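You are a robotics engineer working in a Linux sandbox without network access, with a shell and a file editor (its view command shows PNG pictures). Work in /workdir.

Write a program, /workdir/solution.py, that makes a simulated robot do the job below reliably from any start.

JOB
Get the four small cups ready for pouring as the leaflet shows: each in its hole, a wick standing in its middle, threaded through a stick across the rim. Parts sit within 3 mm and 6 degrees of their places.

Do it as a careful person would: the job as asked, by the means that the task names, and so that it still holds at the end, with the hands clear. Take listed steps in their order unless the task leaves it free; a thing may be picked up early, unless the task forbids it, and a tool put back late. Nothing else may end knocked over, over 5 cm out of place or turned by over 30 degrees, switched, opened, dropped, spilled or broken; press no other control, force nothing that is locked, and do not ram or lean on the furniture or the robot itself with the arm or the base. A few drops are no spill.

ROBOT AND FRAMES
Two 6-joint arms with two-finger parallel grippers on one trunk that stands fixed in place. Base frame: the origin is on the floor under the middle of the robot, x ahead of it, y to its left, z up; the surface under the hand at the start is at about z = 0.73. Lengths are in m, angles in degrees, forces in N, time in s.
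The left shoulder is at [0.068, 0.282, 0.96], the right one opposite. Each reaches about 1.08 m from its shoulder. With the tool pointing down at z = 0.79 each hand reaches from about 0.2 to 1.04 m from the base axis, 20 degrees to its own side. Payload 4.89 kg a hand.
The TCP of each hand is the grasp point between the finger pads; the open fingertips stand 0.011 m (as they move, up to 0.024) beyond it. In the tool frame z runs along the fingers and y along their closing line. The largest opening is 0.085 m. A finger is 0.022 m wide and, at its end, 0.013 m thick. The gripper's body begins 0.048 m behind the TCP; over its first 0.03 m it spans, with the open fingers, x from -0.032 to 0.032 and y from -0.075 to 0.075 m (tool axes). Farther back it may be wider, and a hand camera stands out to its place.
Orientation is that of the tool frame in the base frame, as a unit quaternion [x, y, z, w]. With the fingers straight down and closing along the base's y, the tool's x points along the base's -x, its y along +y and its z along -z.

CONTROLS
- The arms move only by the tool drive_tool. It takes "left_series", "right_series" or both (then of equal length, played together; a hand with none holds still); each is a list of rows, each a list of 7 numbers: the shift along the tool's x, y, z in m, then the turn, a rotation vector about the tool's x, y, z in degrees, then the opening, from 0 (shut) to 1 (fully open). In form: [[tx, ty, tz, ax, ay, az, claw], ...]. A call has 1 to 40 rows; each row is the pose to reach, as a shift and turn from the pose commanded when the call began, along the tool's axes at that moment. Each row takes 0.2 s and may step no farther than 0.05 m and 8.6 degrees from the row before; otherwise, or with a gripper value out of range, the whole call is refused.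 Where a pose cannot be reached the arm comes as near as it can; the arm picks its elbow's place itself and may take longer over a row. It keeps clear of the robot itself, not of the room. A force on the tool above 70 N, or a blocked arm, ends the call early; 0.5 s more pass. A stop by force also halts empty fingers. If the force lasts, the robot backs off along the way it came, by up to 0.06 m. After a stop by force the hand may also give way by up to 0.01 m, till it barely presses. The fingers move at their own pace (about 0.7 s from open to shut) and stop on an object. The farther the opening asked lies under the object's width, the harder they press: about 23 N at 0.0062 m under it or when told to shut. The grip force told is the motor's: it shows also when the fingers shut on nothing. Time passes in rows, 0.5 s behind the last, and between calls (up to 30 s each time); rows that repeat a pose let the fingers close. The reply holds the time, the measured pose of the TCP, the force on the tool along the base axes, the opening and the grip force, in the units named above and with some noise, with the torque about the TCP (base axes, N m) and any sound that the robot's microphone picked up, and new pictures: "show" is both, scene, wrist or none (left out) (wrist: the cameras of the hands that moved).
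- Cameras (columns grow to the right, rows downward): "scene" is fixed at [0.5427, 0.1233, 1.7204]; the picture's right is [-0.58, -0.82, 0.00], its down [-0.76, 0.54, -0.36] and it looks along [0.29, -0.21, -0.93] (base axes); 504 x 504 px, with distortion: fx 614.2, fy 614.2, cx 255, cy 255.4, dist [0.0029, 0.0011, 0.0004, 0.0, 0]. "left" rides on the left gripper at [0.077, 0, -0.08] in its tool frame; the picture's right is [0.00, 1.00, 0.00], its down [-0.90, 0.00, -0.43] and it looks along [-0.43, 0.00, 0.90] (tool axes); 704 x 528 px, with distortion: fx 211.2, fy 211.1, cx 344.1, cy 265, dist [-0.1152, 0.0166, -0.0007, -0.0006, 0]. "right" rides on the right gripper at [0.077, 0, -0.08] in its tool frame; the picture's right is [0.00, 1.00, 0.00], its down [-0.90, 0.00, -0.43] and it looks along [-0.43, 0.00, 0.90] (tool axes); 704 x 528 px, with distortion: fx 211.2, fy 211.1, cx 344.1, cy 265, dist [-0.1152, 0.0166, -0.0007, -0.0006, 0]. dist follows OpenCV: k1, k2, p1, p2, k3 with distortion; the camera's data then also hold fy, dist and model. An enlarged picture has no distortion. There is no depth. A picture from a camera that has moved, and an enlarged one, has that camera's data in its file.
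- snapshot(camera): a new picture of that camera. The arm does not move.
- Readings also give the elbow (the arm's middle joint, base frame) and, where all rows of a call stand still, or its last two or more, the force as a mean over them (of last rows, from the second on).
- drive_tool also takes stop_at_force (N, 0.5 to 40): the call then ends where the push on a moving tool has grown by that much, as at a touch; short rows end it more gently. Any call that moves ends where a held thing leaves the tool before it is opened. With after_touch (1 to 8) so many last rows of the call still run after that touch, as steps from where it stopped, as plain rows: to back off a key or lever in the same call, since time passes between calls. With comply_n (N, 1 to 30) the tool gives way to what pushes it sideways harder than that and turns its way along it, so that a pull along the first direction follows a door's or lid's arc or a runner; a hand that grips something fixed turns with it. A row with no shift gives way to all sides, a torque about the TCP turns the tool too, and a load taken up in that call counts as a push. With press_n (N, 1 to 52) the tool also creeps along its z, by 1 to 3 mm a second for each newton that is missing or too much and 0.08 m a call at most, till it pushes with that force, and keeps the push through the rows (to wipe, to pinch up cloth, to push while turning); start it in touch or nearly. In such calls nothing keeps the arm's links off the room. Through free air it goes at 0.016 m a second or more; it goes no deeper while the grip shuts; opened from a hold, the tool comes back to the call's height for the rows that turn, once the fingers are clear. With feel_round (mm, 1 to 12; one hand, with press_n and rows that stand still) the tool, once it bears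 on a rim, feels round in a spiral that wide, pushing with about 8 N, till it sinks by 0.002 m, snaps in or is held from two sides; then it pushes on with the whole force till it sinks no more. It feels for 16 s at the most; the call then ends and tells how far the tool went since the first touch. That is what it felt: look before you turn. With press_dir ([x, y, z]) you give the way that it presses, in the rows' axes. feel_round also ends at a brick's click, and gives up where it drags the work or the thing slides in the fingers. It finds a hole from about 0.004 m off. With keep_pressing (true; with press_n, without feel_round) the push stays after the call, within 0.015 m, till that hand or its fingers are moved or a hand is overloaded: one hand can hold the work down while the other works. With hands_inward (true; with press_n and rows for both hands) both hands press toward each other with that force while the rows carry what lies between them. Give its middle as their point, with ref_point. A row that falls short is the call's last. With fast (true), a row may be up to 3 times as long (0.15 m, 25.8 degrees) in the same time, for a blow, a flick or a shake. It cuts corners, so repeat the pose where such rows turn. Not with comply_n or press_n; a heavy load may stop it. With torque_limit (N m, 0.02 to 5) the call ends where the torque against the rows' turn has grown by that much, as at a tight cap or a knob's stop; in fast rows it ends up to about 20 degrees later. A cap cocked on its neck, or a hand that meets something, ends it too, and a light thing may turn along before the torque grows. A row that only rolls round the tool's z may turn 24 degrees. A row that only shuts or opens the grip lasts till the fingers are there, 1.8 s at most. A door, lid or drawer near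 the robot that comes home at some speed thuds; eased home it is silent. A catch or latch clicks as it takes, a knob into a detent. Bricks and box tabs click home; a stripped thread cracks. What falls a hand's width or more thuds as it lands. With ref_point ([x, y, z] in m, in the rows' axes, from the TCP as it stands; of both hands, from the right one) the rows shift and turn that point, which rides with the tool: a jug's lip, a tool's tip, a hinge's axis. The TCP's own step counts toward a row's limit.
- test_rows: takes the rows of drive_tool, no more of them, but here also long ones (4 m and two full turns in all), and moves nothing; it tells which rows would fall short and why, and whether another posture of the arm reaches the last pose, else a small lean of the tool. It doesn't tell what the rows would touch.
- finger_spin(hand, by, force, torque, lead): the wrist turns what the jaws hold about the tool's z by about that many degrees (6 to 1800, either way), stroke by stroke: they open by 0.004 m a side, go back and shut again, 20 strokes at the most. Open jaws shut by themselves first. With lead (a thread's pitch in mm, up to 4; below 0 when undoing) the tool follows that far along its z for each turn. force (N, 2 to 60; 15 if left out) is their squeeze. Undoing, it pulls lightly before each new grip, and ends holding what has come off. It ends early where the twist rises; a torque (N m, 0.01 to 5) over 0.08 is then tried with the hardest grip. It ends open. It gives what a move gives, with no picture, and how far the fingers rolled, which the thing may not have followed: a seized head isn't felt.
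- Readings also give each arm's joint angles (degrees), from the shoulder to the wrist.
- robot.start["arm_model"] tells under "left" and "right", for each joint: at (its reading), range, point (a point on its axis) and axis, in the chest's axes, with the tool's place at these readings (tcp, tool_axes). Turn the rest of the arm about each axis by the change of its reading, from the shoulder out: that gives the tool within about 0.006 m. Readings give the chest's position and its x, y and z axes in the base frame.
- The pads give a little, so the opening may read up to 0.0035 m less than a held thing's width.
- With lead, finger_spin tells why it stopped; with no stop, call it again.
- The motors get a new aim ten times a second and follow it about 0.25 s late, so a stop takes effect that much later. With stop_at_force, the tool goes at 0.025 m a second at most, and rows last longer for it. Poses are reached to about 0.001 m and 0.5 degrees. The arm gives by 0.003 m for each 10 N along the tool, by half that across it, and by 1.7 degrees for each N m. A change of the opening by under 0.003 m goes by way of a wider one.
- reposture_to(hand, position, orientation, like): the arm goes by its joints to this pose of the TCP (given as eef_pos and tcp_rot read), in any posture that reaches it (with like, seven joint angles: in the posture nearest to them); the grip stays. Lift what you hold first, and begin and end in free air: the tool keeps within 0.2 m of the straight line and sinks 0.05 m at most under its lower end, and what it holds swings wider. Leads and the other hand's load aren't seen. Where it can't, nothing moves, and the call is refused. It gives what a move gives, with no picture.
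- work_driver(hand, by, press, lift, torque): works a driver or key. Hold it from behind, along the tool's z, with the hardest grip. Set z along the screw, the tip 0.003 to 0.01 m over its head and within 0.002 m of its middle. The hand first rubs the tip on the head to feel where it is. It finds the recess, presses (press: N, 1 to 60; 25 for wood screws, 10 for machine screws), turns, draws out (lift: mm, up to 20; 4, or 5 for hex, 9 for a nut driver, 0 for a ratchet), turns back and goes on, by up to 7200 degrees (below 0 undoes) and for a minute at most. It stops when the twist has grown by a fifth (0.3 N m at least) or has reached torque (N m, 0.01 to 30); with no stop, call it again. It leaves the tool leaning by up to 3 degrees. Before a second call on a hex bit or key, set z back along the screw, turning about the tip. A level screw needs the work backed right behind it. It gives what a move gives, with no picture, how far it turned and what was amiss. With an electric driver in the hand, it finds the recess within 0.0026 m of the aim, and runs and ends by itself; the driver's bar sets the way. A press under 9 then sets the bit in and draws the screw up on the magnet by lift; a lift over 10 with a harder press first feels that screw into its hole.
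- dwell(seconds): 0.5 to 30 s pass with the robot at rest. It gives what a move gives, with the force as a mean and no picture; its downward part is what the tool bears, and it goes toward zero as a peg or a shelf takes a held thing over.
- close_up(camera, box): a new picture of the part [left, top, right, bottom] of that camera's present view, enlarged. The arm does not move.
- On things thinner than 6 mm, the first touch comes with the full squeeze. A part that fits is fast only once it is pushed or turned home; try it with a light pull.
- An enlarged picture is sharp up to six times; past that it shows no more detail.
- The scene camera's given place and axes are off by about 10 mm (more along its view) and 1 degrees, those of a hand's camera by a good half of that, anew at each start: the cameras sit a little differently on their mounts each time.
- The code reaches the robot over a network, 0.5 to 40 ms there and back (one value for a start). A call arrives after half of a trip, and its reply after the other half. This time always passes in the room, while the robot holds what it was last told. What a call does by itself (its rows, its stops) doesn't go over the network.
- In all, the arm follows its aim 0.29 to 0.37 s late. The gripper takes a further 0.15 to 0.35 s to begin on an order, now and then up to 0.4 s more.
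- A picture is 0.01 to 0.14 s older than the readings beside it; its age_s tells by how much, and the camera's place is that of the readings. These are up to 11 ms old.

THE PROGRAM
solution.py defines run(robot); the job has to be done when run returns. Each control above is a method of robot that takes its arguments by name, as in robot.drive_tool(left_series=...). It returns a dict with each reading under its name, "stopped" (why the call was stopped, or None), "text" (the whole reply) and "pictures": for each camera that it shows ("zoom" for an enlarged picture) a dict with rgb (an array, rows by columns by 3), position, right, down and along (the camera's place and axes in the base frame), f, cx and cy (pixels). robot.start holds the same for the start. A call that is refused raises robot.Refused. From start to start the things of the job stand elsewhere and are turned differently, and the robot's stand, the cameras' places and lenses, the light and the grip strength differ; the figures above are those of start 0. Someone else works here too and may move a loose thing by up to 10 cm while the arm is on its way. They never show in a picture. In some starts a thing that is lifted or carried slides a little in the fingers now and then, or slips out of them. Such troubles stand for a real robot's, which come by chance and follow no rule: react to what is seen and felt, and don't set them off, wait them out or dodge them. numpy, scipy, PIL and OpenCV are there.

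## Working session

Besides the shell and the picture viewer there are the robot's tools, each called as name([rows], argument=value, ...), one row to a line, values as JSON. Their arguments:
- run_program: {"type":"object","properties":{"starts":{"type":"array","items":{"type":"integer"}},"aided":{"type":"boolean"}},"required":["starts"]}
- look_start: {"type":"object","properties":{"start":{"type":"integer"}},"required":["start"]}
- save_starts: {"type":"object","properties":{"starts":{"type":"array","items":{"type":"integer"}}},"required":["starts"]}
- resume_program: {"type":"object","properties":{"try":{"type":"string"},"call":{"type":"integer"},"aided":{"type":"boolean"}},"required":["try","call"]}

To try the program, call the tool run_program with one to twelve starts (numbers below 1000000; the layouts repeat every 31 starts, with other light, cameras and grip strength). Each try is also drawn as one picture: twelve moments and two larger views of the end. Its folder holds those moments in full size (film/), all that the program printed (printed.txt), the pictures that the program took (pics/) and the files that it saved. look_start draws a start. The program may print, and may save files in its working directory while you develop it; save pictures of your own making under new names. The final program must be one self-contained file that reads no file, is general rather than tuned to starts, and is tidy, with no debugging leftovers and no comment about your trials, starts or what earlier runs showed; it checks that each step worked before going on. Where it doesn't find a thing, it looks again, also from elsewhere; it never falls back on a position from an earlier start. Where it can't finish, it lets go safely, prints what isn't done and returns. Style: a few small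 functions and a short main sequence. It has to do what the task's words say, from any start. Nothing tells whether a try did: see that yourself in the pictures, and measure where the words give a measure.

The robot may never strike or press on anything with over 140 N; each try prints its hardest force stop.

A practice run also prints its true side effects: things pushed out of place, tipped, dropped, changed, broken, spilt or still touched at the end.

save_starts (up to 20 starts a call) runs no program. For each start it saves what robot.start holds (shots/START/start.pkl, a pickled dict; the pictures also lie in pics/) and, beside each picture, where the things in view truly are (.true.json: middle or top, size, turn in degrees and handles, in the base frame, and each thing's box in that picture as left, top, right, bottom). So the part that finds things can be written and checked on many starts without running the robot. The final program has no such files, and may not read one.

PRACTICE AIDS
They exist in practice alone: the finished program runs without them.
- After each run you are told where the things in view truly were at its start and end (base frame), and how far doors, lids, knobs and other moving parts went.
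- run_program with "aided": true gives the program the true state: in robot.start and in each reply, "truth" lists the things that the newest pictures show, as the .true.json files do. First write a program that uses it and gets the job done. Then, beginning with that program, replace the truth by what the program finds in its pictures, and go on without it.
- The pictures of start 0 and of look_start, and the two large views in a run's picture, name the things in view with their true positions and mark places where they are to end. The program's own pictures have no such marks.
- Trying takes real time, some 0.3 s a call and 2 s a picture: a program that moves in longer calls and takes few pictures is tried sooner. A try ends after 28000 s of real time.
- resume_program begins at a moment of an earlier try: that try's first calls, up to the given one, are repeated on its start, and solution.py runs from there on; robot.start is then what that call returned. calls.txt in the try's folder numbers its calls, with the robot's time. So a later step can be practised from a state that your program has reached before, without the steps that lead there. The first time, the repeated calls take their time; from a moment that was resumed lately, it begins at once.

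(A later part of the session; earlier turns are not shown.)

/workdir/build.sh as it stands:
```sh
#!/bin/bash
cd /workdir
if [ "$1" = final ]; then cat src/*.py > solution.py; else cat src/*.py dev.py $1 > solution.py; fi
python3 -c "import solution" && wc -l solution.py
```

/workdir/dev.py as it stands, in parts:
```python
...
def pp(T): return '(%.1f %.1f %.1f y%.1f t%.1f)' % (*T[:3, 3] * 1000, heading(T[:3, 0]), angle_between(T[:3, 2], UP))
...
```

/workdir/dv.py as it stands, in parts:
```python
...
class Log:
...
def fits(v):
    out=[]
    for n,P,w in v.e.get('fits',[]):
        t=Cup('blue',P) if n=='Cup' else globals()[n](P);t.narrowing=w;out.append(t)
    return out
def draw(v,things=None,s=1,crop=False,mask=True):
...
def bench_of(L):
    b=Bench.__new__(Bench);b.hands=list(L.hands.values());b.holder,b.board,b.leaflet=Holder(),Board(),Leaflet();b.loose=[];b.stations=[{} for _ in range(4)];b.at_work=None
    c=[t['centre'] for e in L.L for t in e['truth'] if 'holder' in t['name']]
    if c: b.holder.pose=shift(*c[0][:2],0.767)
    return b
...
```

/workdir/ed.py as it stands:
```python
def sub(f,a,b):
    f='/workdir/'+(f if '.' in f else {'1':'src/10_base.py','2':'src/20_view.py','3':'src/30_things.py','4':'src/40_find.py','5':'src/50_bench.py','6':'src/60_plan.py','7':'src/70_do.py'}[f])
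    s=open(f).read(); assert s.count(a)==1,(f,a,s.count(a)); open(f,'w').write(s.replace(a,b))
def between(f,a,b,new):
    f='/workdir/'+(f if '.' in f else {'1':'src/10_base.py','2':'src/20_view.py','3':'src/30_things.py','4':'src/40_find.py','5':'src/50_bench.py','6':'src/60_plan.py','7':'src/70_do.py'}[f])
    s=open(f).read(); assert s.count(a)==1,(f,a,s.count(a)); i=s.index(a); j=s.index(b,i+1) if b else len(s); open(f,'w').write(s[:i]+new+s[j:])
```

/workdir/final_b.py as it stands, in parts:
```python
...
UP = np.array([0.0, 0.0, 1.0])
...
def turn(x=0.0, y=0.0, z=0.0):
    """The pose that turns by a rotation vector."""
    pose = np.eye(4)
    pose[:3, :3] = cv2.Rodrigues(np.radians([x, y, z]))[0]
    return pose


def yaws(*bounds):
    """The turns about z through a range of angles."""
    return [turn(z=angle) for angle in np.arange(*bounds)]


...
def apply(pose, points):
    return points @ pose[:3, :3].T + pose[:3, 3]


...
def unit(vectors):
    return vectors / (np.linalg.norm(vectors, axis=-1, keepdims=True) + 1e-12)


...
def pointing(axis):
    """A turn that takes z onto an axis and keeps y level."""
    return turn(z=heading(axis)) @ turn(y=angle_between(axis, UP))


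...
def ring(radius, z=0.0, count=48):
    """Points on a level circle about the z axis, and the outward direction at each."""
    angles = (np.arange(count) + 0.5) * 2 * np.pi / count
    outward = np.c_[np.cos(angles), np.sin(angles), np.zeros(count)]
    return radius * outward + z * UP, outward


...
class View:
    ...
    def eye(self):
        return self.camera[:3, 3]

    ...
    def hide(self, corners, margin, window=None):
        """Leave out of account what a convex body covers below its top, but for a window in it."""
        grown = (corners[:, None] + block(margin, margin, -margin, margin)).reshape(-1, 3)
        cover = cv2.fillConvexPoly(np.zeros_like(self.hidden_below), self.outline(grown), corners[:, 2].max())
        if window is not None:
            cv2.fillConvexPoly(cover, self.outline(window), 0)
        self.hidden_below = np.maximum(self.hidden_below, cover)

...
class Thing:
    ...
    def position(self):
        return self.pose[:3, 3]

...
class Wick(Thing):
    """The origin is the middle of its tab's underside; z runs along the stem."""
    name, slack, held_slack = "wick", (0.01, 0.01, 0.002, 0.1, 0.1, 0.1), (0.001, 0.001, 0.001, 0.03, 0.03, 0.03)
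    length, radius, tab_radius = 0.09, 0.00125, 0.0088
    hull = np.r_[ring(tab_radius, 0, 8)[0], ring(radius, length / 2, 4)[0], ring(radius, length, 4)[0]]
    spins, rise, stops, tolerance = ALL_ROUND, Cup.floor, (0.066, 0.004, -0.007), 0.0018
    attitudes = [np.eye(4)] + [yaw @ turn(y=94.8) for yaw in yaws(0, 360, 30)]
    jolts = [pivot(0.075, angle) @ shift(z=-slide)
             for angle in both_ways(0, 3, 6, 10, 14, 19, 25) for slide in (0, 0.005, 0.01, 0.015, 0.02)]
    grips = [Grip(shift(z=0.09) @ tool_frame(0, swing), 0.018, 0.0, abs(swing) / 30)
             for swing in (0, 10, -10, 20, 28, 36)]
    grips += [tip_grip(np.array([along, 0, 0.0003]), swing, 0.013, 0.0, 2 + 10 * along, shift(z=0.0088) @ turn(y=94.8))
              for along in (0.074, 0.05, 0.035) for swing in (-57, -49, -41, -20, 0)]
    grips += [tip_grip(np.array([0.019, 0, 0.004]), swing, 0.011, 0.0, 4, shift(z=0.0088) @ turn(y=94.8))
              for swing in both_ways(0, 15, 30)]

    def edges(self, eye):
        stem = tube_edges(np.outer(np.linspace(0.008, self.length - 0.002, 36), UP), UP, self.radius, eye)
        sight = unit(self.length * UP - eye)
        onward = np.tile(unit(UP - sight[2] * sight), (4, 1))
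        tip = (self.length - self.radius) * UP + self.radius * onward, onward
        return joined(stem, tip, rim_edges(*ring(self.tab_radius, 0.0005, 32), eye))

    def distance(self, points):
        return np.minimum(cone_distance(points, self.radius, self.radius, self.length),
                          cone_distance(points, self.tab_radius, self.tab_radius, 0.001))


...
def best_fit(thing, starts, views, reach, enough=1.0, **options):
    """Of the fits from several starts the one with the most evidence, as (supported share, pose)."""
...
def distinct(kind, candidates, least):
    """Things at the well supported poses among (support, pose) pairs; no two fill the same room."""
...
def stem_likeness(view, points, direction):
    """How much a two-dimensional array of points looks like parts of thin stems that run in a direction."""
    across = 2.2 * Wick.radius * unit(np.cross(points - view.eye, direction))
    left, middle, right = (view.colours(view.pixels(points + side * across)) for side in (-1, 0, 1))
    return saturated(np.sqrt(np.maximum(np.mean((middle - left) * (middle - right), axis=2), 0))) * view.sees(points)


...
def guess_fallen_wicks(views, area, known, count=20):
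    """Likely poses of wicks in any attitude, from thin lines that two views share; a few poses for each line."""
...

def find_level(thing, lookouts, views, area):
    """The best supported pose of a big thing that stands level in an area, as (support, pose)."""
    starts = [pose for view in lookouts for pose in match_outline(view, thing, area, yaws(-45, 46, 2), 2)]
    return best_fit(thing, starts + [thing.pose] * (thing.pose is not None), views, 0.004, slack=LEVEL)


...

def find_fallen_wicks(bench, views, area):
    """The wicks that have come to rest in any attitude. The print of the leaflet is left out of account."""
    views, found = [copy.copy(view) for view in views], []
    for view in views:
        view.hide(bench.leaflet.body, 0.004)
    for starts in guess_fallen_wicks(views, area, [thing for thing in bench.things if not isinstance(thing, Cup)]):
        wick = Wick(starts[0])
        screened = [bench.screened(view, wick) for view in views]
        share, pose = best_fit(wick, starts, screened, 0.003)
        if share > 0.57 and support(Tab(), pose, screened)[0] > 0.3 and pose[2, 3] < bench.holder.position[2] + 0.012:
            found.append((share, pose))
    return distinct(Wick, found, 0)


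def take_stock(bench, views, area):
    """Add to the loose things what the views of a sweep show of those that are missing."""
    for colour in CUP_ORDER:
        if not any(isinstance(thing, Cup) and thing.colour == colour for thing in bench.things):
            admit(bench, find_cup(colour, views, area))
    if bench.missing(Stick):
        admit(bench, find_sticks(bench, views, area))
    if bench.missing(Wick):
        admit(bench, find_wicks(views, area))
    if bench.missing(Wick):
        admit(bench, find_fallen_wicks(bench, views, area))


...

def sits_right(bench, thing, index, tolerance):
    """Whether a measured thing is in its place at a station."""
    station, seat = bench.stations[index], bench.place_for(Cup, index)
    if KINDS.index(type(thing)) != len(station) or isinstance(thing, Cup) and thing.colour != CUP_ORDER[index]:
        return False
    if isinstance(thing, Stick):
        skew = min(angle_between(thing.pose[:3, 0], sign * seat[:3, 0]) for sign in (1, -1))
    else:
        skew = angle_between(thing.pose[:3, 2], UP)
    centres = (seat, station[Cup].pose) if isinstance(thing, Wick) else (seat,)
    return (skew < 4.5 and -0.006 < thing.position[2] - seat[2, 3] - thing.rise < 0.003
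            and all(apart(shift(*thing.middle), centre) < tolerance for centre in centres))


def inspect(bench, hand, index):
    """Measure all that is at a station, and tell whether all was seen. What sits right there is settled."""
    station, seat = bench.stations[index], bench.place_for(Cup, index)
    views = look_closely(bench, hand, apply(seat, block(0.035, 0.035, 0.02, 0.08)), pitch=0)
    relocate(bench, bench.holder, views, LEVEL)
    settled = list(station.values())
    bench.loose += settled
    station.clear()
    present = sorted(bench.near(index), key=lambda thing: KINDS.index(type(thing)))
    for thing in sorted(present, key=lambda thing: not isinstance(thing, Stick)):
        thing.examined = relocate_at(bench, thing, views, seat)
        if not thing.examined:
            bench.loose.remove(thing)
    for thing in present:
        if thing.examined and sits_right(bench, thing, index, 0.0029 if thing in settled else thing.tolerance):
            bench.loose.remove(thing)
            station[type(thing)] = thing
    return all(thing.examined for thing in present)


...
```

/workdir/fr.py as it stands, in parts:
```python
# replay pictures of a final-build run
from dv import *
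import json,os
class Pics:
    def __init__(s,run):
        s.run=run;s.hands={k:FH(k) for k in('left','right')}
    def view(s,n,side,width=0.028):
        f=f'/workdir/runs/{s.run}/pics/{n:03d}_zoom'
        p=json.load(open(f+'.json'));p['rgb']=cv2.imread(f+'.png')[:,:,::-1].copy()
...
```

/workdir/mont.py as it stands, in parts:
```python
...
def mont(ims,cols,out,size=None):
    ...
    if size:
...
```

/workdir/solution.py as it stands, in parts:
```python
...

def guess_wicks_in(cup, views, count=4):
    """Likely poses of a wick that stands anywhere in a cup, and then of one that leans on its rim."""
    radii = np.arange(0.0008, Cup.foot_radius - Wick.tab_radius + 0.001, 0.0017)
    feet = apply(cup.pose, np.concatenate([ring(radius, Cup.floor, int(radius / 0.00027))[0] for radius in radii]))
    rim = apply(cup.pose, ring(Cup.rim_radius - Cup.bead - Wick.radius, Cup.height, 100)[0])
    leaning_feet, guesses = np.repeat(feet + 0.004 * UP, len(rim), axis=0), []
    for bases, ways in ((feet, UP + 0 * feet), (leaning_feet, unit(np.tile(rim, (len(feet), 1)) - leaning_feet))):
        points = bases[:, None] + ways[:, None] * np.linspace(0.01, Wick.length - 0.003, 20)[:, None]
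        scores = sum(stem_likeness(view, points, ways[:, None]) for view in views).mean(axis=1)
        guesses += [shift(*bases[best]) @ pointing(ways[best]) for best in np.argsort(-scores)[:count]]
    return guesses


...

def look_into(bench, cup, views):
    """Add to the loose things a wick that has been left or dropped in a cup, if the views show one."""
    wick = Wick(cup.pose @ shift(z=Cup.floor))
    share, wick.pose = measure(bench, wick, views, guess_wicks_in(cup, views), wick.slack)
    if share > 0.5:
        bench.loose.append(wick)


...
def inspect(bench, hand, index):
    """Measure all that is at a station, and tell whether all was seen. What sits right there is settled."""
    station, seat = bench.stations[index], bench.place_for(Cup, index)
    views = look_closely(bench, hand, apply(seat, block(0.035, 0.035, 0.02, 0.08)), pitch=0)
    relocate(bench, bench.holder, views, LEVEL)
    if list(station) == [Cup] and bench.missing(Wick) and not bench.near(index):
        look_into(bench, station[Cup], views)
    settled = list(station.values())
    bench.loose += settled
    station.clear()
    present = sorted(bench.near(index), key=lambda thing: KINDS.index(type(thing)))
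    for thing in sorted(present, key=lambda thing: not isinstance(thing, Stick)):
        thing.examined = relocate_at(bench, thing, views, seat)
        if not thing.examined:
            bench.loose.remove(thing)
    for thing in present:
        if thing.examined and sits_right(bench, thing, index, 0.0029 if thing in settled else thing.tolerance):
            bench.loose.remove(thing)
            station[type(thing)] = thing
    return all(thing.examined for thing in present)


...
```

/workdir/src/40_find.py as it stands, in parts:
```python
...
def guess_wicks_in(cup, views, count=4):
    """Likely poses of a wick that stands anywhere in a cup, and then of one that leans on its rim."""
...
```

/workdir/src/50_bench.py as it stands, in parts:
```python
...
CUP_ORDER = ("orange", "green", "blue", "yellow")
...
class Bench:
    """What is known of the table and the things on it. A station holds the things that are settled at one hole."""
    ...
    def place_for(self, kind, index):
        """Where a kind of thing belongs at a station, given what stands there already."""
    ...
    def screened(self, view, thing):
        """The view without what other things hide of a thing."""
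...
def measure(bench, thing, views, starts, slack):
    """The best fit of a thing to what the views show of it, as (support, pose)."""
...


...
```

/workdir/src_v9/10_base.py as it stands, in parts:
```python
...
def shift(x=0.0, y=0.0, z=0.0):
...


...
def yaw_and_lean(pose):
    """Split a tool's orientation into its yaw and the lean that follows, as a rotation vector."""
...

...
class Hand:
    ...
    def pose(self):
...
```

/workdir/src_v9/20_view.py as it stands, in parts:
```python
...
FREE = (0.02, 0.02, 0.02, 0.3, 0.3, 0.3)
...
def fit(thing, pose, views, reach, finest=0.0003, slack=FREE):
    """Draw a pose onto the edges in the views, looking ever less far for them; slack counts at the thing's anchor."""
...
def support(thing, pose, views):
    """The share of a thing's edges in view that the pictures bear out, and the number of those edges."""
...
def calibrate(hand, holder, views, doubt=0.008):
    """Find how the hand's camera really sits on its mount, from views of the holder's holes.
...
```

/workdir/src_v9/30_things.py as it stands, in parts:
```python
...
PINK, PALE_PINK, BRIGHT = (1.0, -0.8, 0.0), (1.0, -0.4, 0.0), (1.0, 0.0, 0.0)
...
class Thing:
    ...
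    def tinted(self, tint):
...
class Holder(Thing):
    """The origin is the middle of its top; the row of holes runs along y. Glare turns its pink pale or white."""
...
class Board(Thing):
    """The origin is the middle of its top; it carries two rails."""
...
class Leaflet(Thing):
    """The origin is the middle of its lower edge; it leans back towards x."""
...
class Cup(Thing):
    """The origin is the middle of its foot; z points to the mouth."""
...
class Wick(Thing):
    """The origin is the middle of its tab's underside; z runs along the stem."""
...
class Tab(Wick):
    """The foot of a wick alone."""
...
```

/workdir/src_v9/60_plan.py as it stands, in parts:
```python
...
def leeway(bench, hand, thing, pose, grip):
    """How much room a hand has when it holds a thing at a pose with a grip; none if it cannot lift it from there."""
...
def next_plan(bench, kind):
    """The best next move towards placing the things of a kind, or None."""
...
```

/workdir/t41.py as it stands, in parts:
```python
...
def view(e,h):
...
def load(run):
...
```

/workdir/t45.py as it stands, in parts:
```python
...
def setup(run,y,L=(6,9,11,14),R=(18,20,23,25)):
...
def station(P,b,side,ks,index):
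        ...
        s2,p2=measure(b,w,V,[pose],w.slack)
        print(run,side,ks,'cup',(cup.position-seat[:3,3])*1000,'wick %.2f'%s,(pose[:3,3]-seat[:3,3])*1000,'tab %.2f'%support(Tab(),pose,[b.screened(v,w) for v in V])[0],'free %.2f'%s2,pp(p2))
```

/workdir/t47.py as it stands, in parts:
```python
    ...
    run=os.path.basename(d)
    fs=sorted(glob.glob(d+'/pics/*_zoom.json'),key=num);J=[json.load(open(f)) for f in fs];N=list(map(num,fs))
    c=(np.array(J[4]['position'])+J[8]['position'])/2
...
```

```bash
cd /workdir && cat > t48.py <<'EOF'
from t45 import *
num=lambda f:int(os.path.basename(f).split('_')[0])
ims=[]
for run,ns in (('035_start1054',(106,200,222)),('035_start1058',(106,192,217)),('034_start1044',(107,152)),('034_start1053',(225,246)),('033_start1036',(247,))):
    d='runs/'+run
    fs=sorted(glob.glob(d+'/pics/*_zoom.json'),key=num);J=[json.load(open(f)) for f in fs];N=list(map(num,fs))
    c=(np.array(J[4]['position'])+J[8]['position'])/2
    P=Pics(run)
    b=Bench.__new__(Bench);b.hands=list(P.hands.values());b.holder,b.board,b.leaflet=Holder(),Board(),Leaflet();b.loose=[];b.stations=[{} for _ in range(4)];b.at_work=None
    for side,ks in(('left',N[1:5]),('right',N[5:9])):
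        V=[P.view(k,side,0.085) for k in ks];h=P.hands[side]
        b.holder.pose=shift(c[0]+0.068,c[1],0.767)
        s,h.mount_error,h.hp=max([calibrate(h,b.holder.tinted(t),V) for t in (PINK,BRIGHT)],key=lambda r:r[0])
    for n in ns:
        k=N.index(n);a,a2=J[k],J[k+1]
        m=(np.array(a['position'])+a2['position'])/2
        side='left' if P.view(N[k],'left').tool[1,0]>0 else 'right'
        index=int(np.argmin([abs((h.hp@H)[1,3]-m[1]) for H in Holder.holes]))
        V,seat,cup=station(P,b,side,N[k:k+2],index)
        w=Wick(cup.pose@shift(z=Cup.floor));s,w.pose=measure(b,w,V,guess_wicks_in(cup,V),w.slack)
        S=[b.screened(v,w) for v in V]
        print(run,n,index,'%.2f'%s,support(w,w.pose,S)[1],'tab %.2f %d'%support(Tab(),w.pose,S),(w.position-seat[:3,3])*1000,pp(w.pose),flush=True)
        if n in(106,200): ims+=[draw(v,[w],2,True) for v in V]
mont(ims,3,'v/a.png',500)
EOF
python3 t48.py
```

```text
035_start1054 106 0 0.55 110 tab 0.21 39 [-12.32 -13.56   9.05] 774.5 105.5 755.7 yaw -163.99 tilt 12.9
035_start1054 200 3 0.45 119 tab 0.29 38 [-10.46  13.     9.04] 777.1 -116.8 757.0 yaw 157.96 tilt 13.1
035_start1054 222 3 0.75 213 tab 0.73 61 [-0.5  -0.33  4.52] 787.2 -130.1 752.4 yaw 0.00 tilt 0.4
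035_start1058 106 0 0.44 118 tab 0.20 43 [-14.6  -14.49   9.31] 772.3 104.5 756.2 yaw -167.33 tilt 11.4
035_start1058 192 3 0.40 115 tab 0.11 43 [-13.64  15.38   7.22] 773.8 -113.4 755.0 yaw 153.24 tilt 11.2
035_start1058 217 3 0.66 216 tab 0.58 64 [-0.36  0.28  4.08] 786.9 -128.6 751.9 yaw 0.00 tilt 0.4
034_start1044 107 0 0.42 118 tab 0.19 48 [-15.12 -14.01   9.  ] 722.1 105.6 755.1 yaw -159.07 tilt 9.7
034_start1044 152 0 0.41 120 tab 0.21 48 [-17.78 -11.48   8.98] 719.5 108.2 755.0 yaw -145.68 tilt 9.0
034_start1053 225 3 0.64 216 tab 0.60 64 [-0.46 -0.42  4.87] 787.7 -80.1 752.7 yaw -0.00 tilt 0.4
034_start1053 246 2 0.68 216 tab 0.63 64 [-0.16 -0.3   4.49] 788.1 3.1 752.4 yaw -0.00 tilt 0.3
033_start1036 247 3 0.41 178 tab 0.26 50 [-10.06  13.71   9.85] 727.5 -64.6 757.8 yaw 136.73 tilt 12.3
```

```bash
cd /workdir && cat > t49.py <<'EOF'
from dv import *
L=Log('036_start1031');b=bench_of(L)
b.holder.pose=shift(0.737,-0.005,0.767);b.board.pose=shift(0.785,-0.02,0.739);b.leaflet.pose=shift(0.948,-0.0725,0.733)
b.failed_grips=[]
for k in range(4):
    b.stations[k][Cup]=Cup(CUP_ORDER[k],b.place_for(Cup,k))
    if k!=1: b.stations[k][Wick]=Wick(b.place_for(Wick,k))
w=[t for t in fits(L[212]) if isinstance(t,Wick)][0];w.examined=True;b.loose=[w]
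for roll in(0.4,0.56,0.72):
    Wick.most_roll=roll;t=time.time();p=next_plan(b,Wick)
    print(roll,p and (p.hand.side,p.station,p.cost,yaw_and_lean(p.start@p.grip.tool),(p.start@p.grip.tool)[2,:3],leeway(b,p.hand,w,p.start,p.grip)),time.time()-t)
V=[P for P in (L[212],)]
Tab_=support(Tab(),fits(L[66])[-1].pose,L[66:68]);print('leaning tab',Tab_)
mont([draw(L[k]) for k in (66,101,212,213)],2,'v/b.png',600)
EOF
python3 t49.py; sed -n 76,82p runs/036_start1031/printed.txt | cut -c1-200
```

```text
0.4 None 1.043837308883667
0.56 ('left', None, np.float64(12.608006543828008), (np.float64(-51.951216661235485), array([-22.92,  16.94,   0.  ])), array([-0.13, -0.46, -0.88]), np.float64(0.0014744750122142047)) 1.741562843322754
0.72 ('left', None, np.float64(12.608006543828008), (np.float64(-51.951216661235485), array([-22.92,  16.94,   0.  ])), array([-0.13, -0.46, -0.88]), np.float64(0.0014744750122142047)) 1.859687089920044
leaning tab (np.float64(0.7110937861266221), 64)
  plan 0s c0.5 left wick -> 3 grip [ 0.  0. 90.] open 18 yaw/lean -15 0 -> -45 0 call 189
    see  wick [58] True 0.81 (805.9 245.2 738.8 y-0.0 t0.0) err [-0.1  0.2 -0.2] true y0.0 t0
    picked w2.4 f17.5 vs plan [ 0.8  0.3 -0.2]
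      text: left hand out of reach, approached as far as the arm can: row 6 (row 6: joint 3 at its end (1 is at the shoulder); short by 0.012 m and 2.0 degrees)
      text: left hand out of reach, approached as far as the arm can: row 2 (row 2: joint 3 at its end (1 is at the shoulder); short by 0.004 m and 1.0 degrees)
      text: left hand out of reach, approached as far as the arm can: row 5 (row 5: joint 3 at its end (1 is at the shoulder); short by 0.004 m and 1.0 degrees)
  plan 0s c0.5 left wick -> 3 grip [ 0.  0. 90.] open 18 yaw/lean -15 0 -> -45 0 call 204
```

View /workdir/v/a.png

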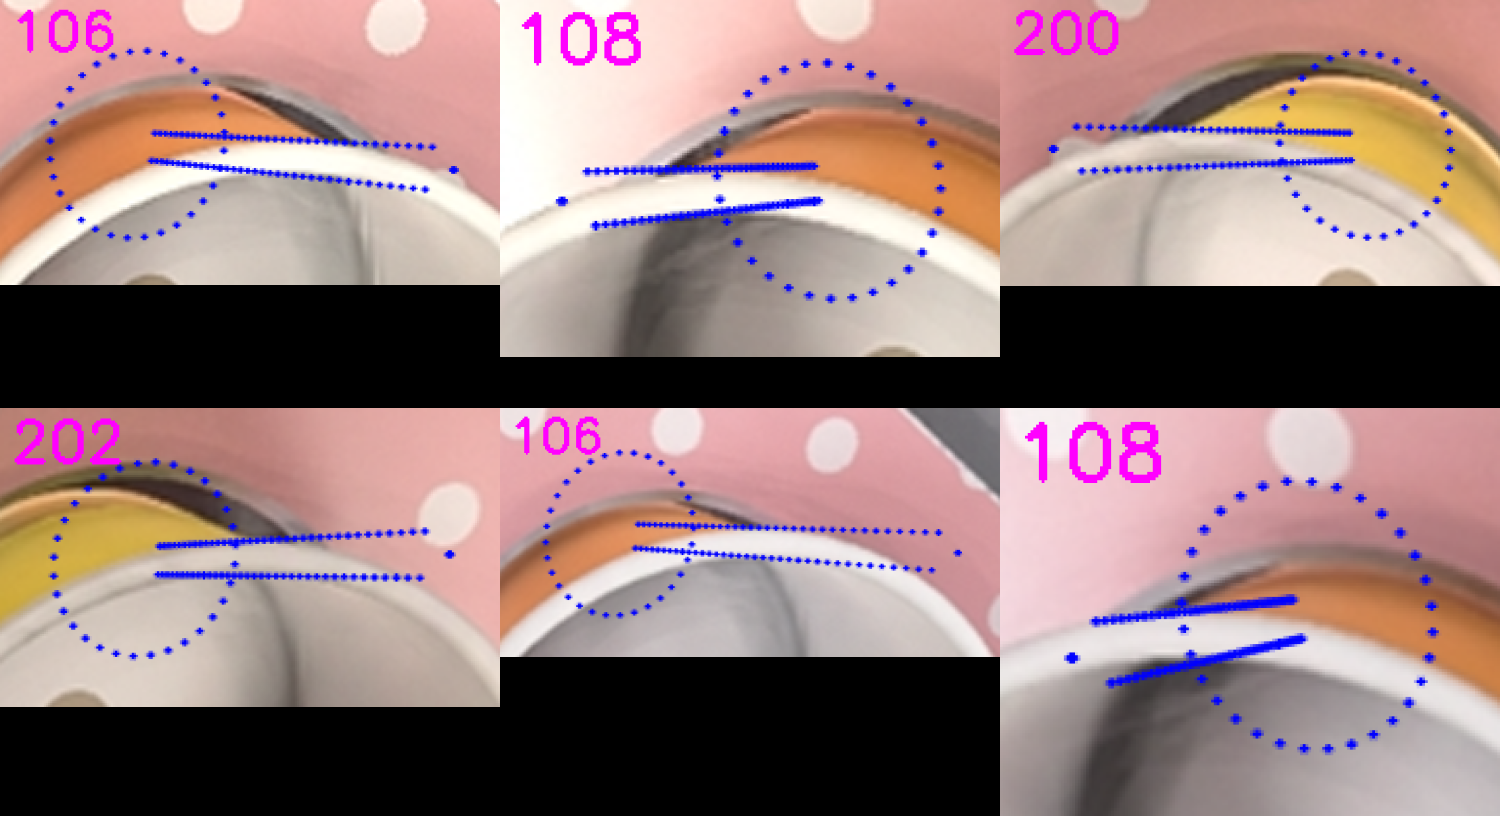

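View /workdir/v/b.png

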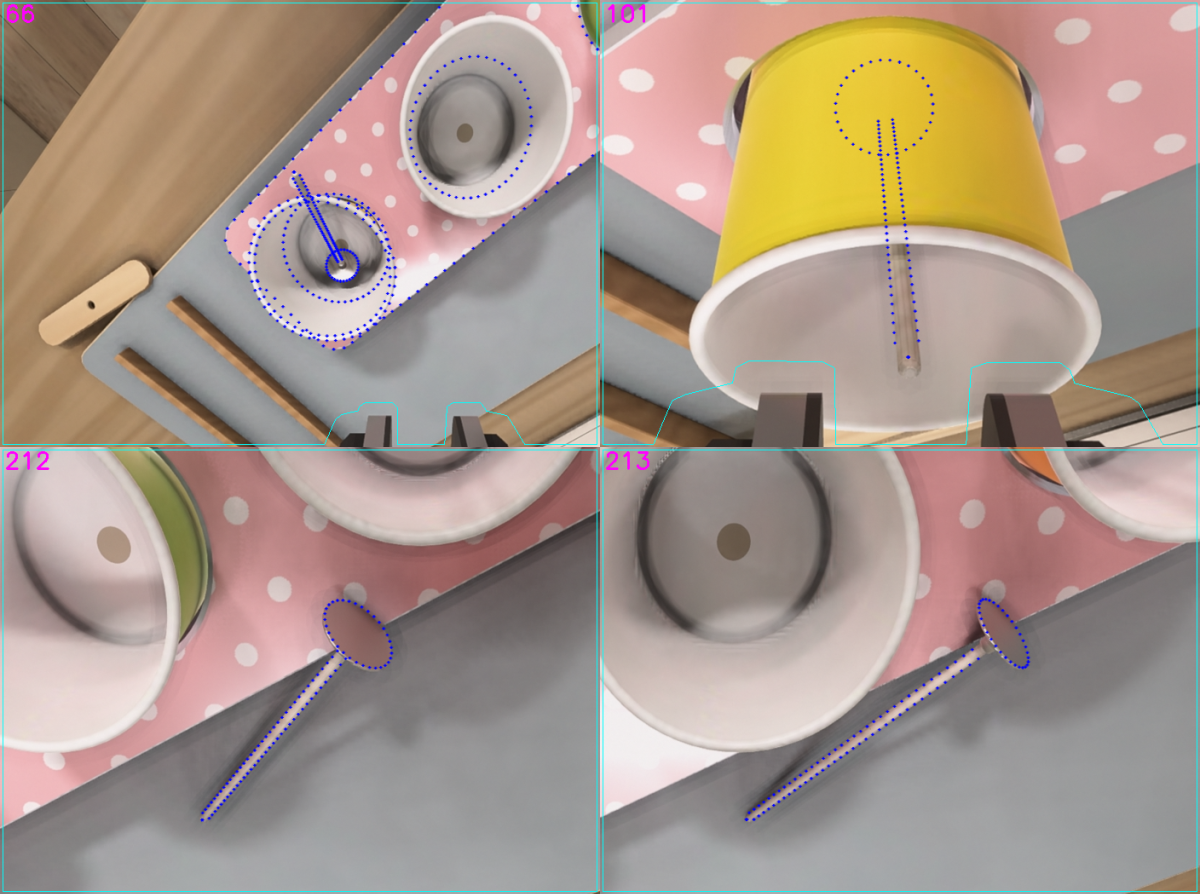

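```bash
cd /workdir && cat > /tmp/p.py <<'EOF'
import sys; sys.path.insert(0,'/workdir')
from ed import *
between('4','def guess_wicks_in(','def find_level(','''def guess_wicks_in(cup, views, count=8):
    """Likely poses of a wick that stands anywhere in a cup, and then of one that leans on any part of its rim."""
    radii = np.arange(0.0008, Cup.foot_radius - Wick.tab_radius + 0.001, 0.0017)
    feet = apply(cup.pose, np.concatenate([ring(radius, Cup.floor, int(radius / 0.00027))[0] for radius in radii]))
    rim = apply(cup.pose, ring(Cup.rim_radius - Cup.bead - Wick.radius, Cup.height, 100)[0])
    tipped, guesses = np.tile(feet + 0.004 * UP, (len(rim), 1)), []
    for bases, tops in ((feet, feet + UP), (tipped, np.repeat(rim, len(feet), axis=0))):
        ways = unit(tops - bases)
        points = bases[:, None] + ways[:, None] * np.linspace(0.01, Wick.length - 0.003, 20)[:, None]
        scores = sum(stem_likeness(view, points, ways[:, None]) for view in views).mean(axis=1)
        bests = [part[scores[part].argmax()] for part in np.array_split(np.arange(len(scores)), count)]
        guesses += [shift(*bases[best]) @ pointing(ways[best]) for best in sorted(bests, key=lambda k: -scores[k])]
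    return guesses


''')
between('5','def find_fallen_wicks(','def take_stock(','''def check_wick(bench, starts, views):
    """The best fit of a wick as (support, pose), in a list that is empty unless both stem and tab are seen."""
    wick = Wick(starts[0])
    screened = [bench.screened(view, wick) for view in views]
    share, pose = best_fit(wick, starts, screened, 0.003)
    return [(share, pose)] if share > 0.57 and support(Tab(), pose, screened)[0] > 0.3 else []


def find_fallen_wicks(bench, views, area):
    """The wicks that have come to rest in any attitude. The print of the leaflet is left out of account."""
    views, found = [copy.copy(view) for view in views], []
    for view in views:
        view.hide(bench.leaflet.body, 0.004)
    for starts in guess_fallen_wicks(views, area, [thing for thing in bench.things if not isinstance(thing, Cup)]):
        found += check_wick(bench, starts, views)
    return distinct(Wick, [(share, pose) for share, pose in found if pose[2, 3] < bench.holder.position[2] + 0.012], 0)


''')
between('5','def look_into(','def sits_right(','')
sub('5','''        look_into(bench, station[Cup], views)
''','''        bench.loose += [Wick(pose) for _, pose in check_wick(bench, guess_wicks_in(station[Cup], views), views)]
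''')
sub('5','''    """Measure all that is at a station, and tell whether all was seen. What sits right there is settled."""
''','''    """Measure all that is at a station, and tell whether all was seen. What sits right there is settled.

    A wick that is not accounted for may have stayed behind in the cup or dropped into it.
    """
''')
sub('3','''    attitudes = [np.eye(4)] + [yaw @ turn(y=94.8) for yaw in yaws(0, 360, 30)]
''','''    attitudes, most_roll = [np.eye(4)] + [yaw @ turn(y=94.8) for yaw in yaws(0, 360, 30)], 0.56
''')
EOF
python3 /tmp/p.py && cat > t46.py <<'EOF'
from t45 import *
def show(tag,b,cup,V):
    t=time.process_time();r=check_wick(b,guess_wicks_in(cup,V),V)
    print(tag,[('%.2f'%s,pp(p)) for s,p in r],'%.1fs'%(time.process_time()-t),flush=True)
for run,index,items in(('035_start1059',3,[('left',(257,259)),('right',(312,314)),('left',(438,440)),('right',(1586,1588))]),
     ('035_start1059',0,[('right',(300,302)),('left',(425,427))]),
     ('034_start1047',1,[('left',(336,338)),('right',(441,443))])):
    P,b=setup(run,-0.055)
    for side,ks in items:
        V,seat,cup=station(P,b,side,ks,index);show((run,index,side,ks),b,cup,V)
L=Log('036_start1031');b=bench_of(L)
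for k in (60,62,64,66):
    cup=[t for t in fits(L[k]) if isinstance(t,Cup)][0];b.loose=[cup];show(k,b,cup,L[k:k+2])
EOF
python3 t46.py; ./build.sh final; awk 'length>120' solution.py; diff final_b.py solution.py
```

```text
('035_start1059', 3, 'left', (257, 259)) [] 1.3s
('035_start1059', 3, 'right', (312, 314)) [('0.69', '734.0 -178.8 750.8 yaw -0.00 tilt 0.2')] 1.1s
('035_start1059', 3, 'left', (438, 440)) [('0.75', '735.1 -179.0 751.8 yaw 0.00 tilt 0.1')] 1.1s
('035_start1059', 3, 'right', (1586, 1588)) [('0.66', '733.8 -180.3 750.7 yaw 0.00 tilt 0.3')] 1.1s
('035_start1059', 0, 'right', (300, 302)) [] 1.1s
('035_start1059', 0, 'left', (425, 427)) [] 1.2s
('034_start1047', 1, 'left', (336, 338)) [('0.76', '737.7 -15.0 751.9 yaw 0.00 tilt 0.1')] 1.1s
('034_start1047', 1, 'right', (441, 443)) [('0.65', '737.6 -14.4 752.2 yaw 0.00 tilt 0.2')] 1.1s
60 [('0.71', '734.4 111.8 751.6 yaw -0.00 tilt 0.3')] 1.2s
62 [] 1.2s
64 [] 1.2s
66 [('0.59', '745.4 -134.4 757.5 yaw 145.56 tilt 34.9')] 1.2s
1804 solution.py
787c787
<     attitudes = [np.eye(4)] + [yaw @ turn(y=94.8) for yaw in yaws(0, 360, 30)]
---
>     attitudes, most_roll = [np.eye(4)] + [yaw @ turn(y=94.8) for yaw in yaws(0, 360, 30)], 0.56
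985a986,1000
> def guess_wicks_in(cup, views, count=8):
>     """Likely poses of a wick that stands anywhere in a cup, and then of one that leans on any part of its rim."""
>     radii = np.arange(0.0008, Cup.foot_radius - Wick.tab_radius + 0.001, 0.0017)
>     feet = apply(cup.pose, np.concatenate([ring(radius, Cup.floor, int(radius / 0.00027))[0] for radius in radii]))
>     rim = apply(cup.pose, ring(Cup.rim_radius - Cup.bead - Wick.radius, Cup.height, 100)[0])
>     tipped, guesses = np.tile(feet + 0.004 * UP, (len(rim), 1)), []
>     for bases, tops in ((feet, feet + UP), (tipped, np.repeat(rim, len(feet), axis=0))):
>         ways = unit(tops - bases)
>         points = bases[:, None] + ways[:, None] * np.linspace(0.01, Wick.length - 0.003, 20)[:, None]
>         scores = sum(stem_likeness(view, points, ways[:, None]) for view in views).mean(axis=1)
>         bests = [part[scores[part].argmax()] for part in np.array_split(np.arange(len(scores)), count)]
>         guesses += [shift(*bases[best]) @ pointing(ways[best]) for best in sorted(bests, key=lambda k: -scores[k])]
>     return guesses
> 
> 
1186a1202,1209
> def check_wick(bench, starts, views):
>     """The best fit of a wick as (support, pose), in a list that is empty unless both stem and tab are seen."""
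>     wick = Wick(starts[0])
>     screened = [bench.screened(view, wick) for view in views]
>     share, pose = best_fit(wick, starts, screened, 0.003)
>     return [(share, pose)] if share > 0.57 and support(Tab(), pose, screened)[0] > 0.3 else []
> 
> 
1193,1198c1216,1217
<         wick = Wick(starts[0])
<         screened = [bench.screened(view, wick) for view in views]
<         share, pose = best_fit(wick, starts, screened, 0.003)
<         if share > 0.57 and support(Tab(), pose, screened)[0] > 0.3 and pose[2, 3] < bench.holder.position[2] + 0.012:
<             found.append((share, pose))
<     return distinct(Wick, found, 0)
---
>         found += check_wick(bench, starts, views)
>     return distinct(Wick, [(share, pose) for share, pose in found if pose[2, 3] < bench.holder.position[2] + 0.012], 0)
1352c1371,1374
<     """Measure all that is at a station, and tell whether all was seen. What sits right there is settled."""
---
>     """Measure all that is at a station, and tell whether all was seen. What sits right there is settled.
> 
>     A wick that is not accounted for may have stayed behind in the cup or dropped into it.
>     """
1355a1378,1379
>     if list(station) == [Cup] and bench.missing(Wick) and not bench.near(index):
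>         bench.loose += [Wick(pose) for _, pose in check_wick(bench, guess_wicks_in(station[Cup], views), views)]
```

```bash
cd /workdir && cat > t50.py <<'EOF'
from t45 import *
L=Log('036_start1031');b=bench_of(L)
for k in (66,102):
  cup=[t for t in fits(L[66]) if isinstance(t,Cup)][0];b.loose=[cup];V=L[k:k+2]
  G=guess_wicks_in(cup,V,8)
  w=Wick(G[0]);S=[b.screened(v,w) for v in V]
  for g in G[8:11]:
    out=[]
    for reach in(0.003,0.002,0.001):
        for sl in (FREE,Wick.slack):
            p=fit(w,g,S,reach,slack=sl);out.append('%.2f'%support(w,p,S)[0])
    print(k,pp(g),out)
  for c in (8,12,16,25):
    print(c,[('%.2f'%s,pp(p)) for s,p in check_wick(b,guess_wicks_in(cup,V,c),V)])
EOF
python3 t50.py
```

```text
66 746.9 -135.0 755.9 yaw 145.57 tilt 35.9 ['0.59', '0.59', '0.59', '0.59', '0.59', '0.59']
66 730.0 -117.1 755.9 yaw 123.77 tilt 13.7 ['0.24', '0.25', '0.24', '0.24', '0.27', '0.26']
66 739.9 -141.8 755.9 yaw 71.16 tilt 35.4 ['0.30', '0.30', '0.29', '0.30', '0.28', '0.24']
8 [('0.59', '745.4 -134.4 757.5 yaw 145.56 tilt 34.9')]
12 [('0.59', '745.4 -134.4 757.5 yaw 145.56 tilt 34.9')]
16 [('0.59', '745.4 -134.4 757.5 yaw 145.56 tilt 34.9')]
25 [('0.59', '745.4 -134.4 757.5 yaw 145.56 tilt 34.9')]
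102 723.7 -133.4 755.9 yaw 112.72 tilt 22.3 ['0.58', '0.55', '0.54', '0.53', '0.53', '0.53']
102 725.2 -126.2 755.9 yaw 111.20 tilt 18.7 ['0.51', '0.50', '0.36', '0.34', '0.31', '0.30']
102 737.7 -116.6 755.9 yaw 71.15 tilt 15.8 ['0.19', '0.15', '0.16', '0.14', '0.16', '0.19']
8 []
12 []
16 []
25 []
```

```bash
cd /workdir && cat > /tmp/p.py <<'EOF'
import sys; sys.path.insert(0,'/workdir')
from ed import *
between('4','def guess_wicks_in(','def find_level(','''def guess_wicks_in(cup, views, count=6):
    """Likely poses of a wick that stands anywhere in a cup, and then of one that leans towards any part of its rim."""
    radii = np.arange(0.0008, Cup.foot_radius - Wick.tab_radius + 0.001, 0.0017)
    feet = apply(cup.pose, np.concatenate([ring(radius, Cup.floor, int(radius / 0.00027))[0] for radius in radii]))
    rims = [apply(cup.pose, ring(Cup.rim_radius - gap, Cup.height, 100)[0]) for gap in (0.005, 0.003)]
    leaning = [(np.tile(feet + 0.004 * UP, (len(rim), 1)), np.repeat(rim, len(feet), axis=0)) for rim in rims]
    guesses = []
    for bases, tops in [(feet, feet + UP), *leaning]:
        ways = unit(tops - bases)
        points = bases[:, None] + ways[:, None] * np.linspace(0.01, Wick.length - 0.003, 20)[:, None]
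        scores = sum(stem_likeness(view, points, ways[:, None]) for view in views).mean(axis=1)
        bests = [part[scores[part].argmax()] for part in np.array_split(np.arange(len(scores)), count)]
        guesses += [shift(*bases[best]) @ pointing(ways[best]) for best in bests]
    return guesses


''')
EOF
python3 /tmp/p.py; cat >> t46.py <<'EOF'
cup=[t for t in fits(L[66]) if isinstance(t,Cup)][0];b.loose=[cup];show(102,b,cup,L[102:104])
EOF
python3 t46.py; ./build.sh final; awk 'length>120' solution.py
```

```text
('035_start1059', 3, 'left', (257, 259)) [] 2.0s
('035_start1059', 3, 'right', (312, 314)) [('0.69', '734.0 -178.8 750.9 yaw 0.00 tilt 0.2')] 2.1s
('035_start1059', 3, 'left', (438, 440)) [('0.75', '735.1 -179.0 751.8 yaw 0.00 tilt 0.1')] 2.0s
('035_start1059', 3, 'right', (1586, 1588)) [('0.66', '733.8 -180.3 750.7 yaw 0.00 tilt 0.3')] 1.8s
('035_start1059', 0, 'right', (300, 302)) [] 1.8s
('035_start1059', 0, 'left', (425, 427)) [] 1.8s
('034_start1047', 1, 'left', (336, 338)) [('0.76', '737.7 -15.0 751.9 yaw 0.00 tilt 0.1')] 1.9s
('034_start1047', 1, 'right', (441, 443)) [('0.65', '737.6 -14.4 752.2 yaw 0.00 tilt 0.2')] 1.8s
60 [('0.71', '734.4 111.8 751.6 yaw -0.00 tilt 0.3')] 1.9s
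62 [] 1.8s
64 [] 1.8s
66 [('0.70', '745.9 -135.0 755.1 yaw 140.65 tilt 32.5')] 1.8s
102 [('0.79', '745.4 -134.4 757.6 yaw 145.07 tilt 32.8')] 1.7s
1805 solution.py
```

```bash
cd /workdir && cp solution.py final_c.py && grep -n "truth\|open(\|pickle\|DEV" solution.py | head
```

```text
(no output)
```

run_program(starts=[1059,1061,1062,1063])

```text
start 1059: the program ran to its end; ended at 1216 s after 629 calls; force stops 0; side effects: none; picture: runs/037_start1059/film.png
truly, at the start (base frame, m): small paper cup middle [0.916, -0.107, 0.761], turned 1.0 degrees; long wick middle [0.72, 0.195, 0.784], turned 0.0 degrees; drilled craft stick middle [0.668, -0.427, 0.732], turned -49.0 degrees; small paper cup middle [0.845, 0.07, 0.77], turned 40.0 degrees; long wick middle [0.763, 0.147, 0.784], turned 0.0 degrees; drilled craft stick middle [0.79, -0.368, 0.74], turned 160.0 degrees; small paper cup middle [0.944, -0.355, 0.761], turned -123.0 degrees; long wick middle [0.806, 0.195, 0.784], turned 0.0 degrees; drilled craft stick middle [0.869, -0.392, 0.738], turned -90.0 degrees; small paper cup middle [0.845, -0.013, 0.77], turned 120.0 degrees; long wick middle [0.849, 0.147, 0.784], turned 0.0 degrees; drilled craft stick middle [0.896, -0.182, 0.739], turned 158.0 degrees; polka dot cup holder middle [0.737, -0.055, 0.753], turned -90.0 degrees; cup board middle [0.785, -0.07, 0.74], turned -90.0 degrees
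truly, at the end (base frame, m): small paper cup middle [0.736, 0.068, 0.778], turned 16.0 degrees; long wick middle [0.737, -0.097, 0.797], turned -12.0 degrees; drilled craft stick middle [0.737, -0.098, 0.811], turned -180.0 degrees; small paper cup middle [0.737, -0.013, 0.778], turned 40.0 degrees; long wick middle [0.736, 0.069, 0.797], turned -3.0 degrees; drilled craft stick middle [0.737, -0.179, 0.811], turned -179.0 degrees; small paper cup middle [0.738, -0.096, 0.778], turned -94.0 degrees; long wick middle [0.737, -0.18, 0.797], turned -22.0 degrees; drilled craft stick middle [0.736, 0.07, 0.811], turned -179.0 degrees; small paper cup middle [0.736, -0.18, 0.778], turned 120.0 degrees; long wick middle [0.737, -0.013, 0.797], turned -10.0 degrees; drilled craft stick middle [0.737, -0.013, 0.811], turned -180.0 degrees
Looking again: the left hand was stopped: stopped in row 9 (left hand): the held thing left the tool; the commanded pose is now the measured one.
Looking again: the right hand was stopped: stopped in row 16 (right hand): the held thing left the tool; the commanded pose is now the measured one.
Looking again: the right hand was stopped: stopped in row 9 (right hand): the held thing left the tool; the commanded pose is now the measured one.

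start 1061: the program ran to its end; ended at 824 s after 460 calls; force stops 0; side effects: none; picture: runs/037_start1061/film.png
truly, at the start (base frame, m): small paper cup middle [0.845, -0.047, 0.77], turned 0.0 degrees; long wick middle [0.72, 0.245, 0.784], turned 0.0 degrees; drilled craft stick middle [0.679, -0.308, 0.74], turned 175.0 degrees; small paper cup middle [0.845, 0.119, 0.77], turned 40.0 degrees; long wick middle [0.763, 0.197, 0.784], turned 0.0 degrees; drilled craft stick middle [0.693, -0.258, 0.74], turned -17.0 degrees; small paper cup middle [0.923, -0.142, 0.761], turned -113.0 degrees; long wick middle [0.806, 0.245, 0.784], turned 0.0 degrees; drilled craft stick middle [0.917, -0.279, 0.732], turned -106.0 degrees; small paper cup middle [0.845, 0.036, 0.77], turned 120.0 degrees; long wick middle [0.849, 0.197, 0.784], turned 0.0 degrees; drilled craft stick middle [0.895, -0.245, 0.739], turned 48.0 degrees; polka dot cup holder middle [0.737, -0.005, 0.753], turned -90.0 degrees
truly, at the end (base frame, m): small paper cup middle [0.738, 0.12, 0.778], turned 18.0 degrees; long wick middle [0.736, 0.036, 0.797], turned -4.0 degrees; drilled craft stick middle [0.737, 0.12, 0.811], turned 180.0 degrees; small paper cup middle [0.737, 0.036, 0.778], turned 40.0 degrees; long wick middle [0.737, -0.129, 0.797], turned -23.0 degrees; drilled craft stick middle [0.737, 0.036, 0.811], turned -1.0 degrees; small paper cup middle [0.738, -0.046, 0.778], turned -98.0 degrees; long wick middle [0.737, -0.046, 0.797], turned -12.0 degrees; drilled craft stick middle [0.737, -0.129, 0.811], turned 180.0 degrees; small paper cup middle [0.737, -0.129, 0.778], turned 109.0 degrees; long wick middle [0.737, 0.12, 0.797], turned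 -12.0 degrees; drilled craft stick middle [0.736, -0.046, 0.811], turned 0.0 degrees; door middle [0.05, -0.672, 0.999], turned to 0.0 degrees (shut 0.0, open 100.0)
truly, parts that move: door turns from 0 (shut) to 100 (open) degrees: 0 at the start, 0 to 0 on the way, 0 at the end
Looking again: the left hand was stopped: stopped in row 9 (left hand): the held thing left the tool; the commanded pose is now the measured one.

start 1062: the program ran to its end; ended at 950 s after 523 calls; force stops 0; side effects: none; picture: runs/037_start1062/film.png
truly, at the start (base frame, m): small paper cup middle [0.845, -0.046, 0.77], turned 0.0 degrees; long wick middle [0.72, 0.245, 0.784], turned 0.0 degrees; drilled craft stick middle [0.666, -0.28, 0.736], turned 79.0 degrees; small paper cup middle [0.845, 0.12, 0.77], turned 40.0 degrees; long wick middle [0.763, 0.197, 0.784], turned 0.0 degrees; drilled craft stick middle [0.898, -0.263, 0.738], turned -107.0 degrees; small paper cup middle [0.888, -0.148, 0.77], turned 72.0 degrees; long wick middle [0.806, 0.245, 0.784], turned 0.0 degrees; drilled craft stick middle [0.889, -0.331, 0.738], turned -10.0 degrees; small paper cup middle [0.845, 0.037, 0.77], turned 120.0 degrees; long wick middle [0.849, 0.197, 0.784], turned 0.0 degrees; drilled craft stick middle [0.857, -0.26, 0.752], turned -90.0 degrees
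truly, at the end (base frame, m): small paper cup middle [0.736, 0.119, 0.778], turned 18.0 degrees; long wick middle [0.737, 0.12, 0.797], turned -12.0 degrees; drilled craft stick middle [0.737, 0.036, 0.811], turned 180.0 degrees; small paper cup middle [0.737, 0.036, 0.778], turned 42.0 degrees; long wick middle [0.736, 0.036, 0.797], turned -12.0 degrees; drilled craft stick middle [0.736, -0.129, 0.811], turned 0.0 degrees; small paper cup middle [0.737, -0.046, 0.778], turned 88.0 degrees; long wick middle [0.736, -0.129, 0.797], turned -26.0 degrees; drilled craft stick middle [0.736, -0.046, 0.811], turned 0.0 degrees; small paper cup middle [0.736, -0.13, 0.778], turned 107.0 degrees; long wick middle [0.737, -0.046, 0.797], turned -12.0 degrees; drilled craft stick middle [0.737, 0.12, 0.811], turned -180.0 degrees; door middle [0.05, -0.672, 0.999], turned to 0.0 degrees (shut 0.0, open 100.0)
truly, parts that move: door turns from 0 (shut) to 100 (open) degrees: 0 at the start, 0 to 0 on the way, 0 at the end
Looking again: the stick is not where it was.
Looking again: the stick does not go into its place.

start 1063: the program ran to its end; ended at 693 s after 383 calls; force stops 0; side effects: none; picture: runs/037_start1063/film.png
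truly, at the start (base frame, m): small paper cup middle [0.931, 0.016, 0.761], turned 93.0 degrees; long wick middle [0.72, 0.295, 0.784], turned 0.0 degrees; drilled craft stick middle [0.699, -0.306, 0.737], turned -79.0 degrees; small paper cup middle [0.845, 0.17, 0.77], turned 40.0 degrees; long wick middle [0.763, 0.247, 0.784], turned 0.0 degrees; drilled craft stick middle [0.906, -0.29, 0.737], turned 116.0 degrees; small paper cup middle [0.858, -0.146, 0.77], turned 14.0 degrees; long wick middle [0.806, 0.295, 0.784], turned 0.0 degrees; drilled craft stick middle [0.853, -0.297, 0.737], turned -45.0 degrees; small paper cup middle [0.845, 0.087, 0.77], turned 120.0 degrees; long wick middle [0.849, 0.247, 0.784], turned 0.0 degrees; drilled craft stick middle [0.935, -0.169, 0.732], turned 69.0 degrees; polka dot cup holder middle [0.737, 0.045, 0.753], turned -90.0 degrees
truly, at the end (base frame, m): small paper cup middle [0.736, 0.17, 0.778], turned 93.0 degrees; long wick middle [0.736, -0.079, 0.797], turned -13.0 degrees; drilled craft stick middle [0.737, 0.086, 0.811], turned -1.0 degrees; small paper cup middle [0.736, 0.086, 0.778], turned 42.0 degrees; long wick middle [0.737, 0.005, 0.797], turned -12.0 degrees; drilled craft stick middle [0.738, -0.079, 0.811], turned 180.0 degrees; small paper cup middle [0.737, 0.004, 0.778], turned 30.0 degrees; long wick middle [0.737, 0.169, 0.797], turned 3.0 degrees; drilled craft stick middle [0.738, 0.169, 0.811], turned 0.0 degrees; small paper cup middle [0.736, -0.079, 0.778], turned 123.0 degrees; long wick middle [0.737, 0.086, 0.797], turned -13.0 degrees; drilled craft stick middle [0.737, 0.005, 0.811], turned 0.0 degrees; door middle [0.05, -0.622, 0.999], turned to 0.0 degrees (shut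 0.0, open 100.0)
truly, parts that move: door turns from 0 (shut) to 100 (open) degrees: 0 at the start, 0 to 0 on the way, 0 at the end
```

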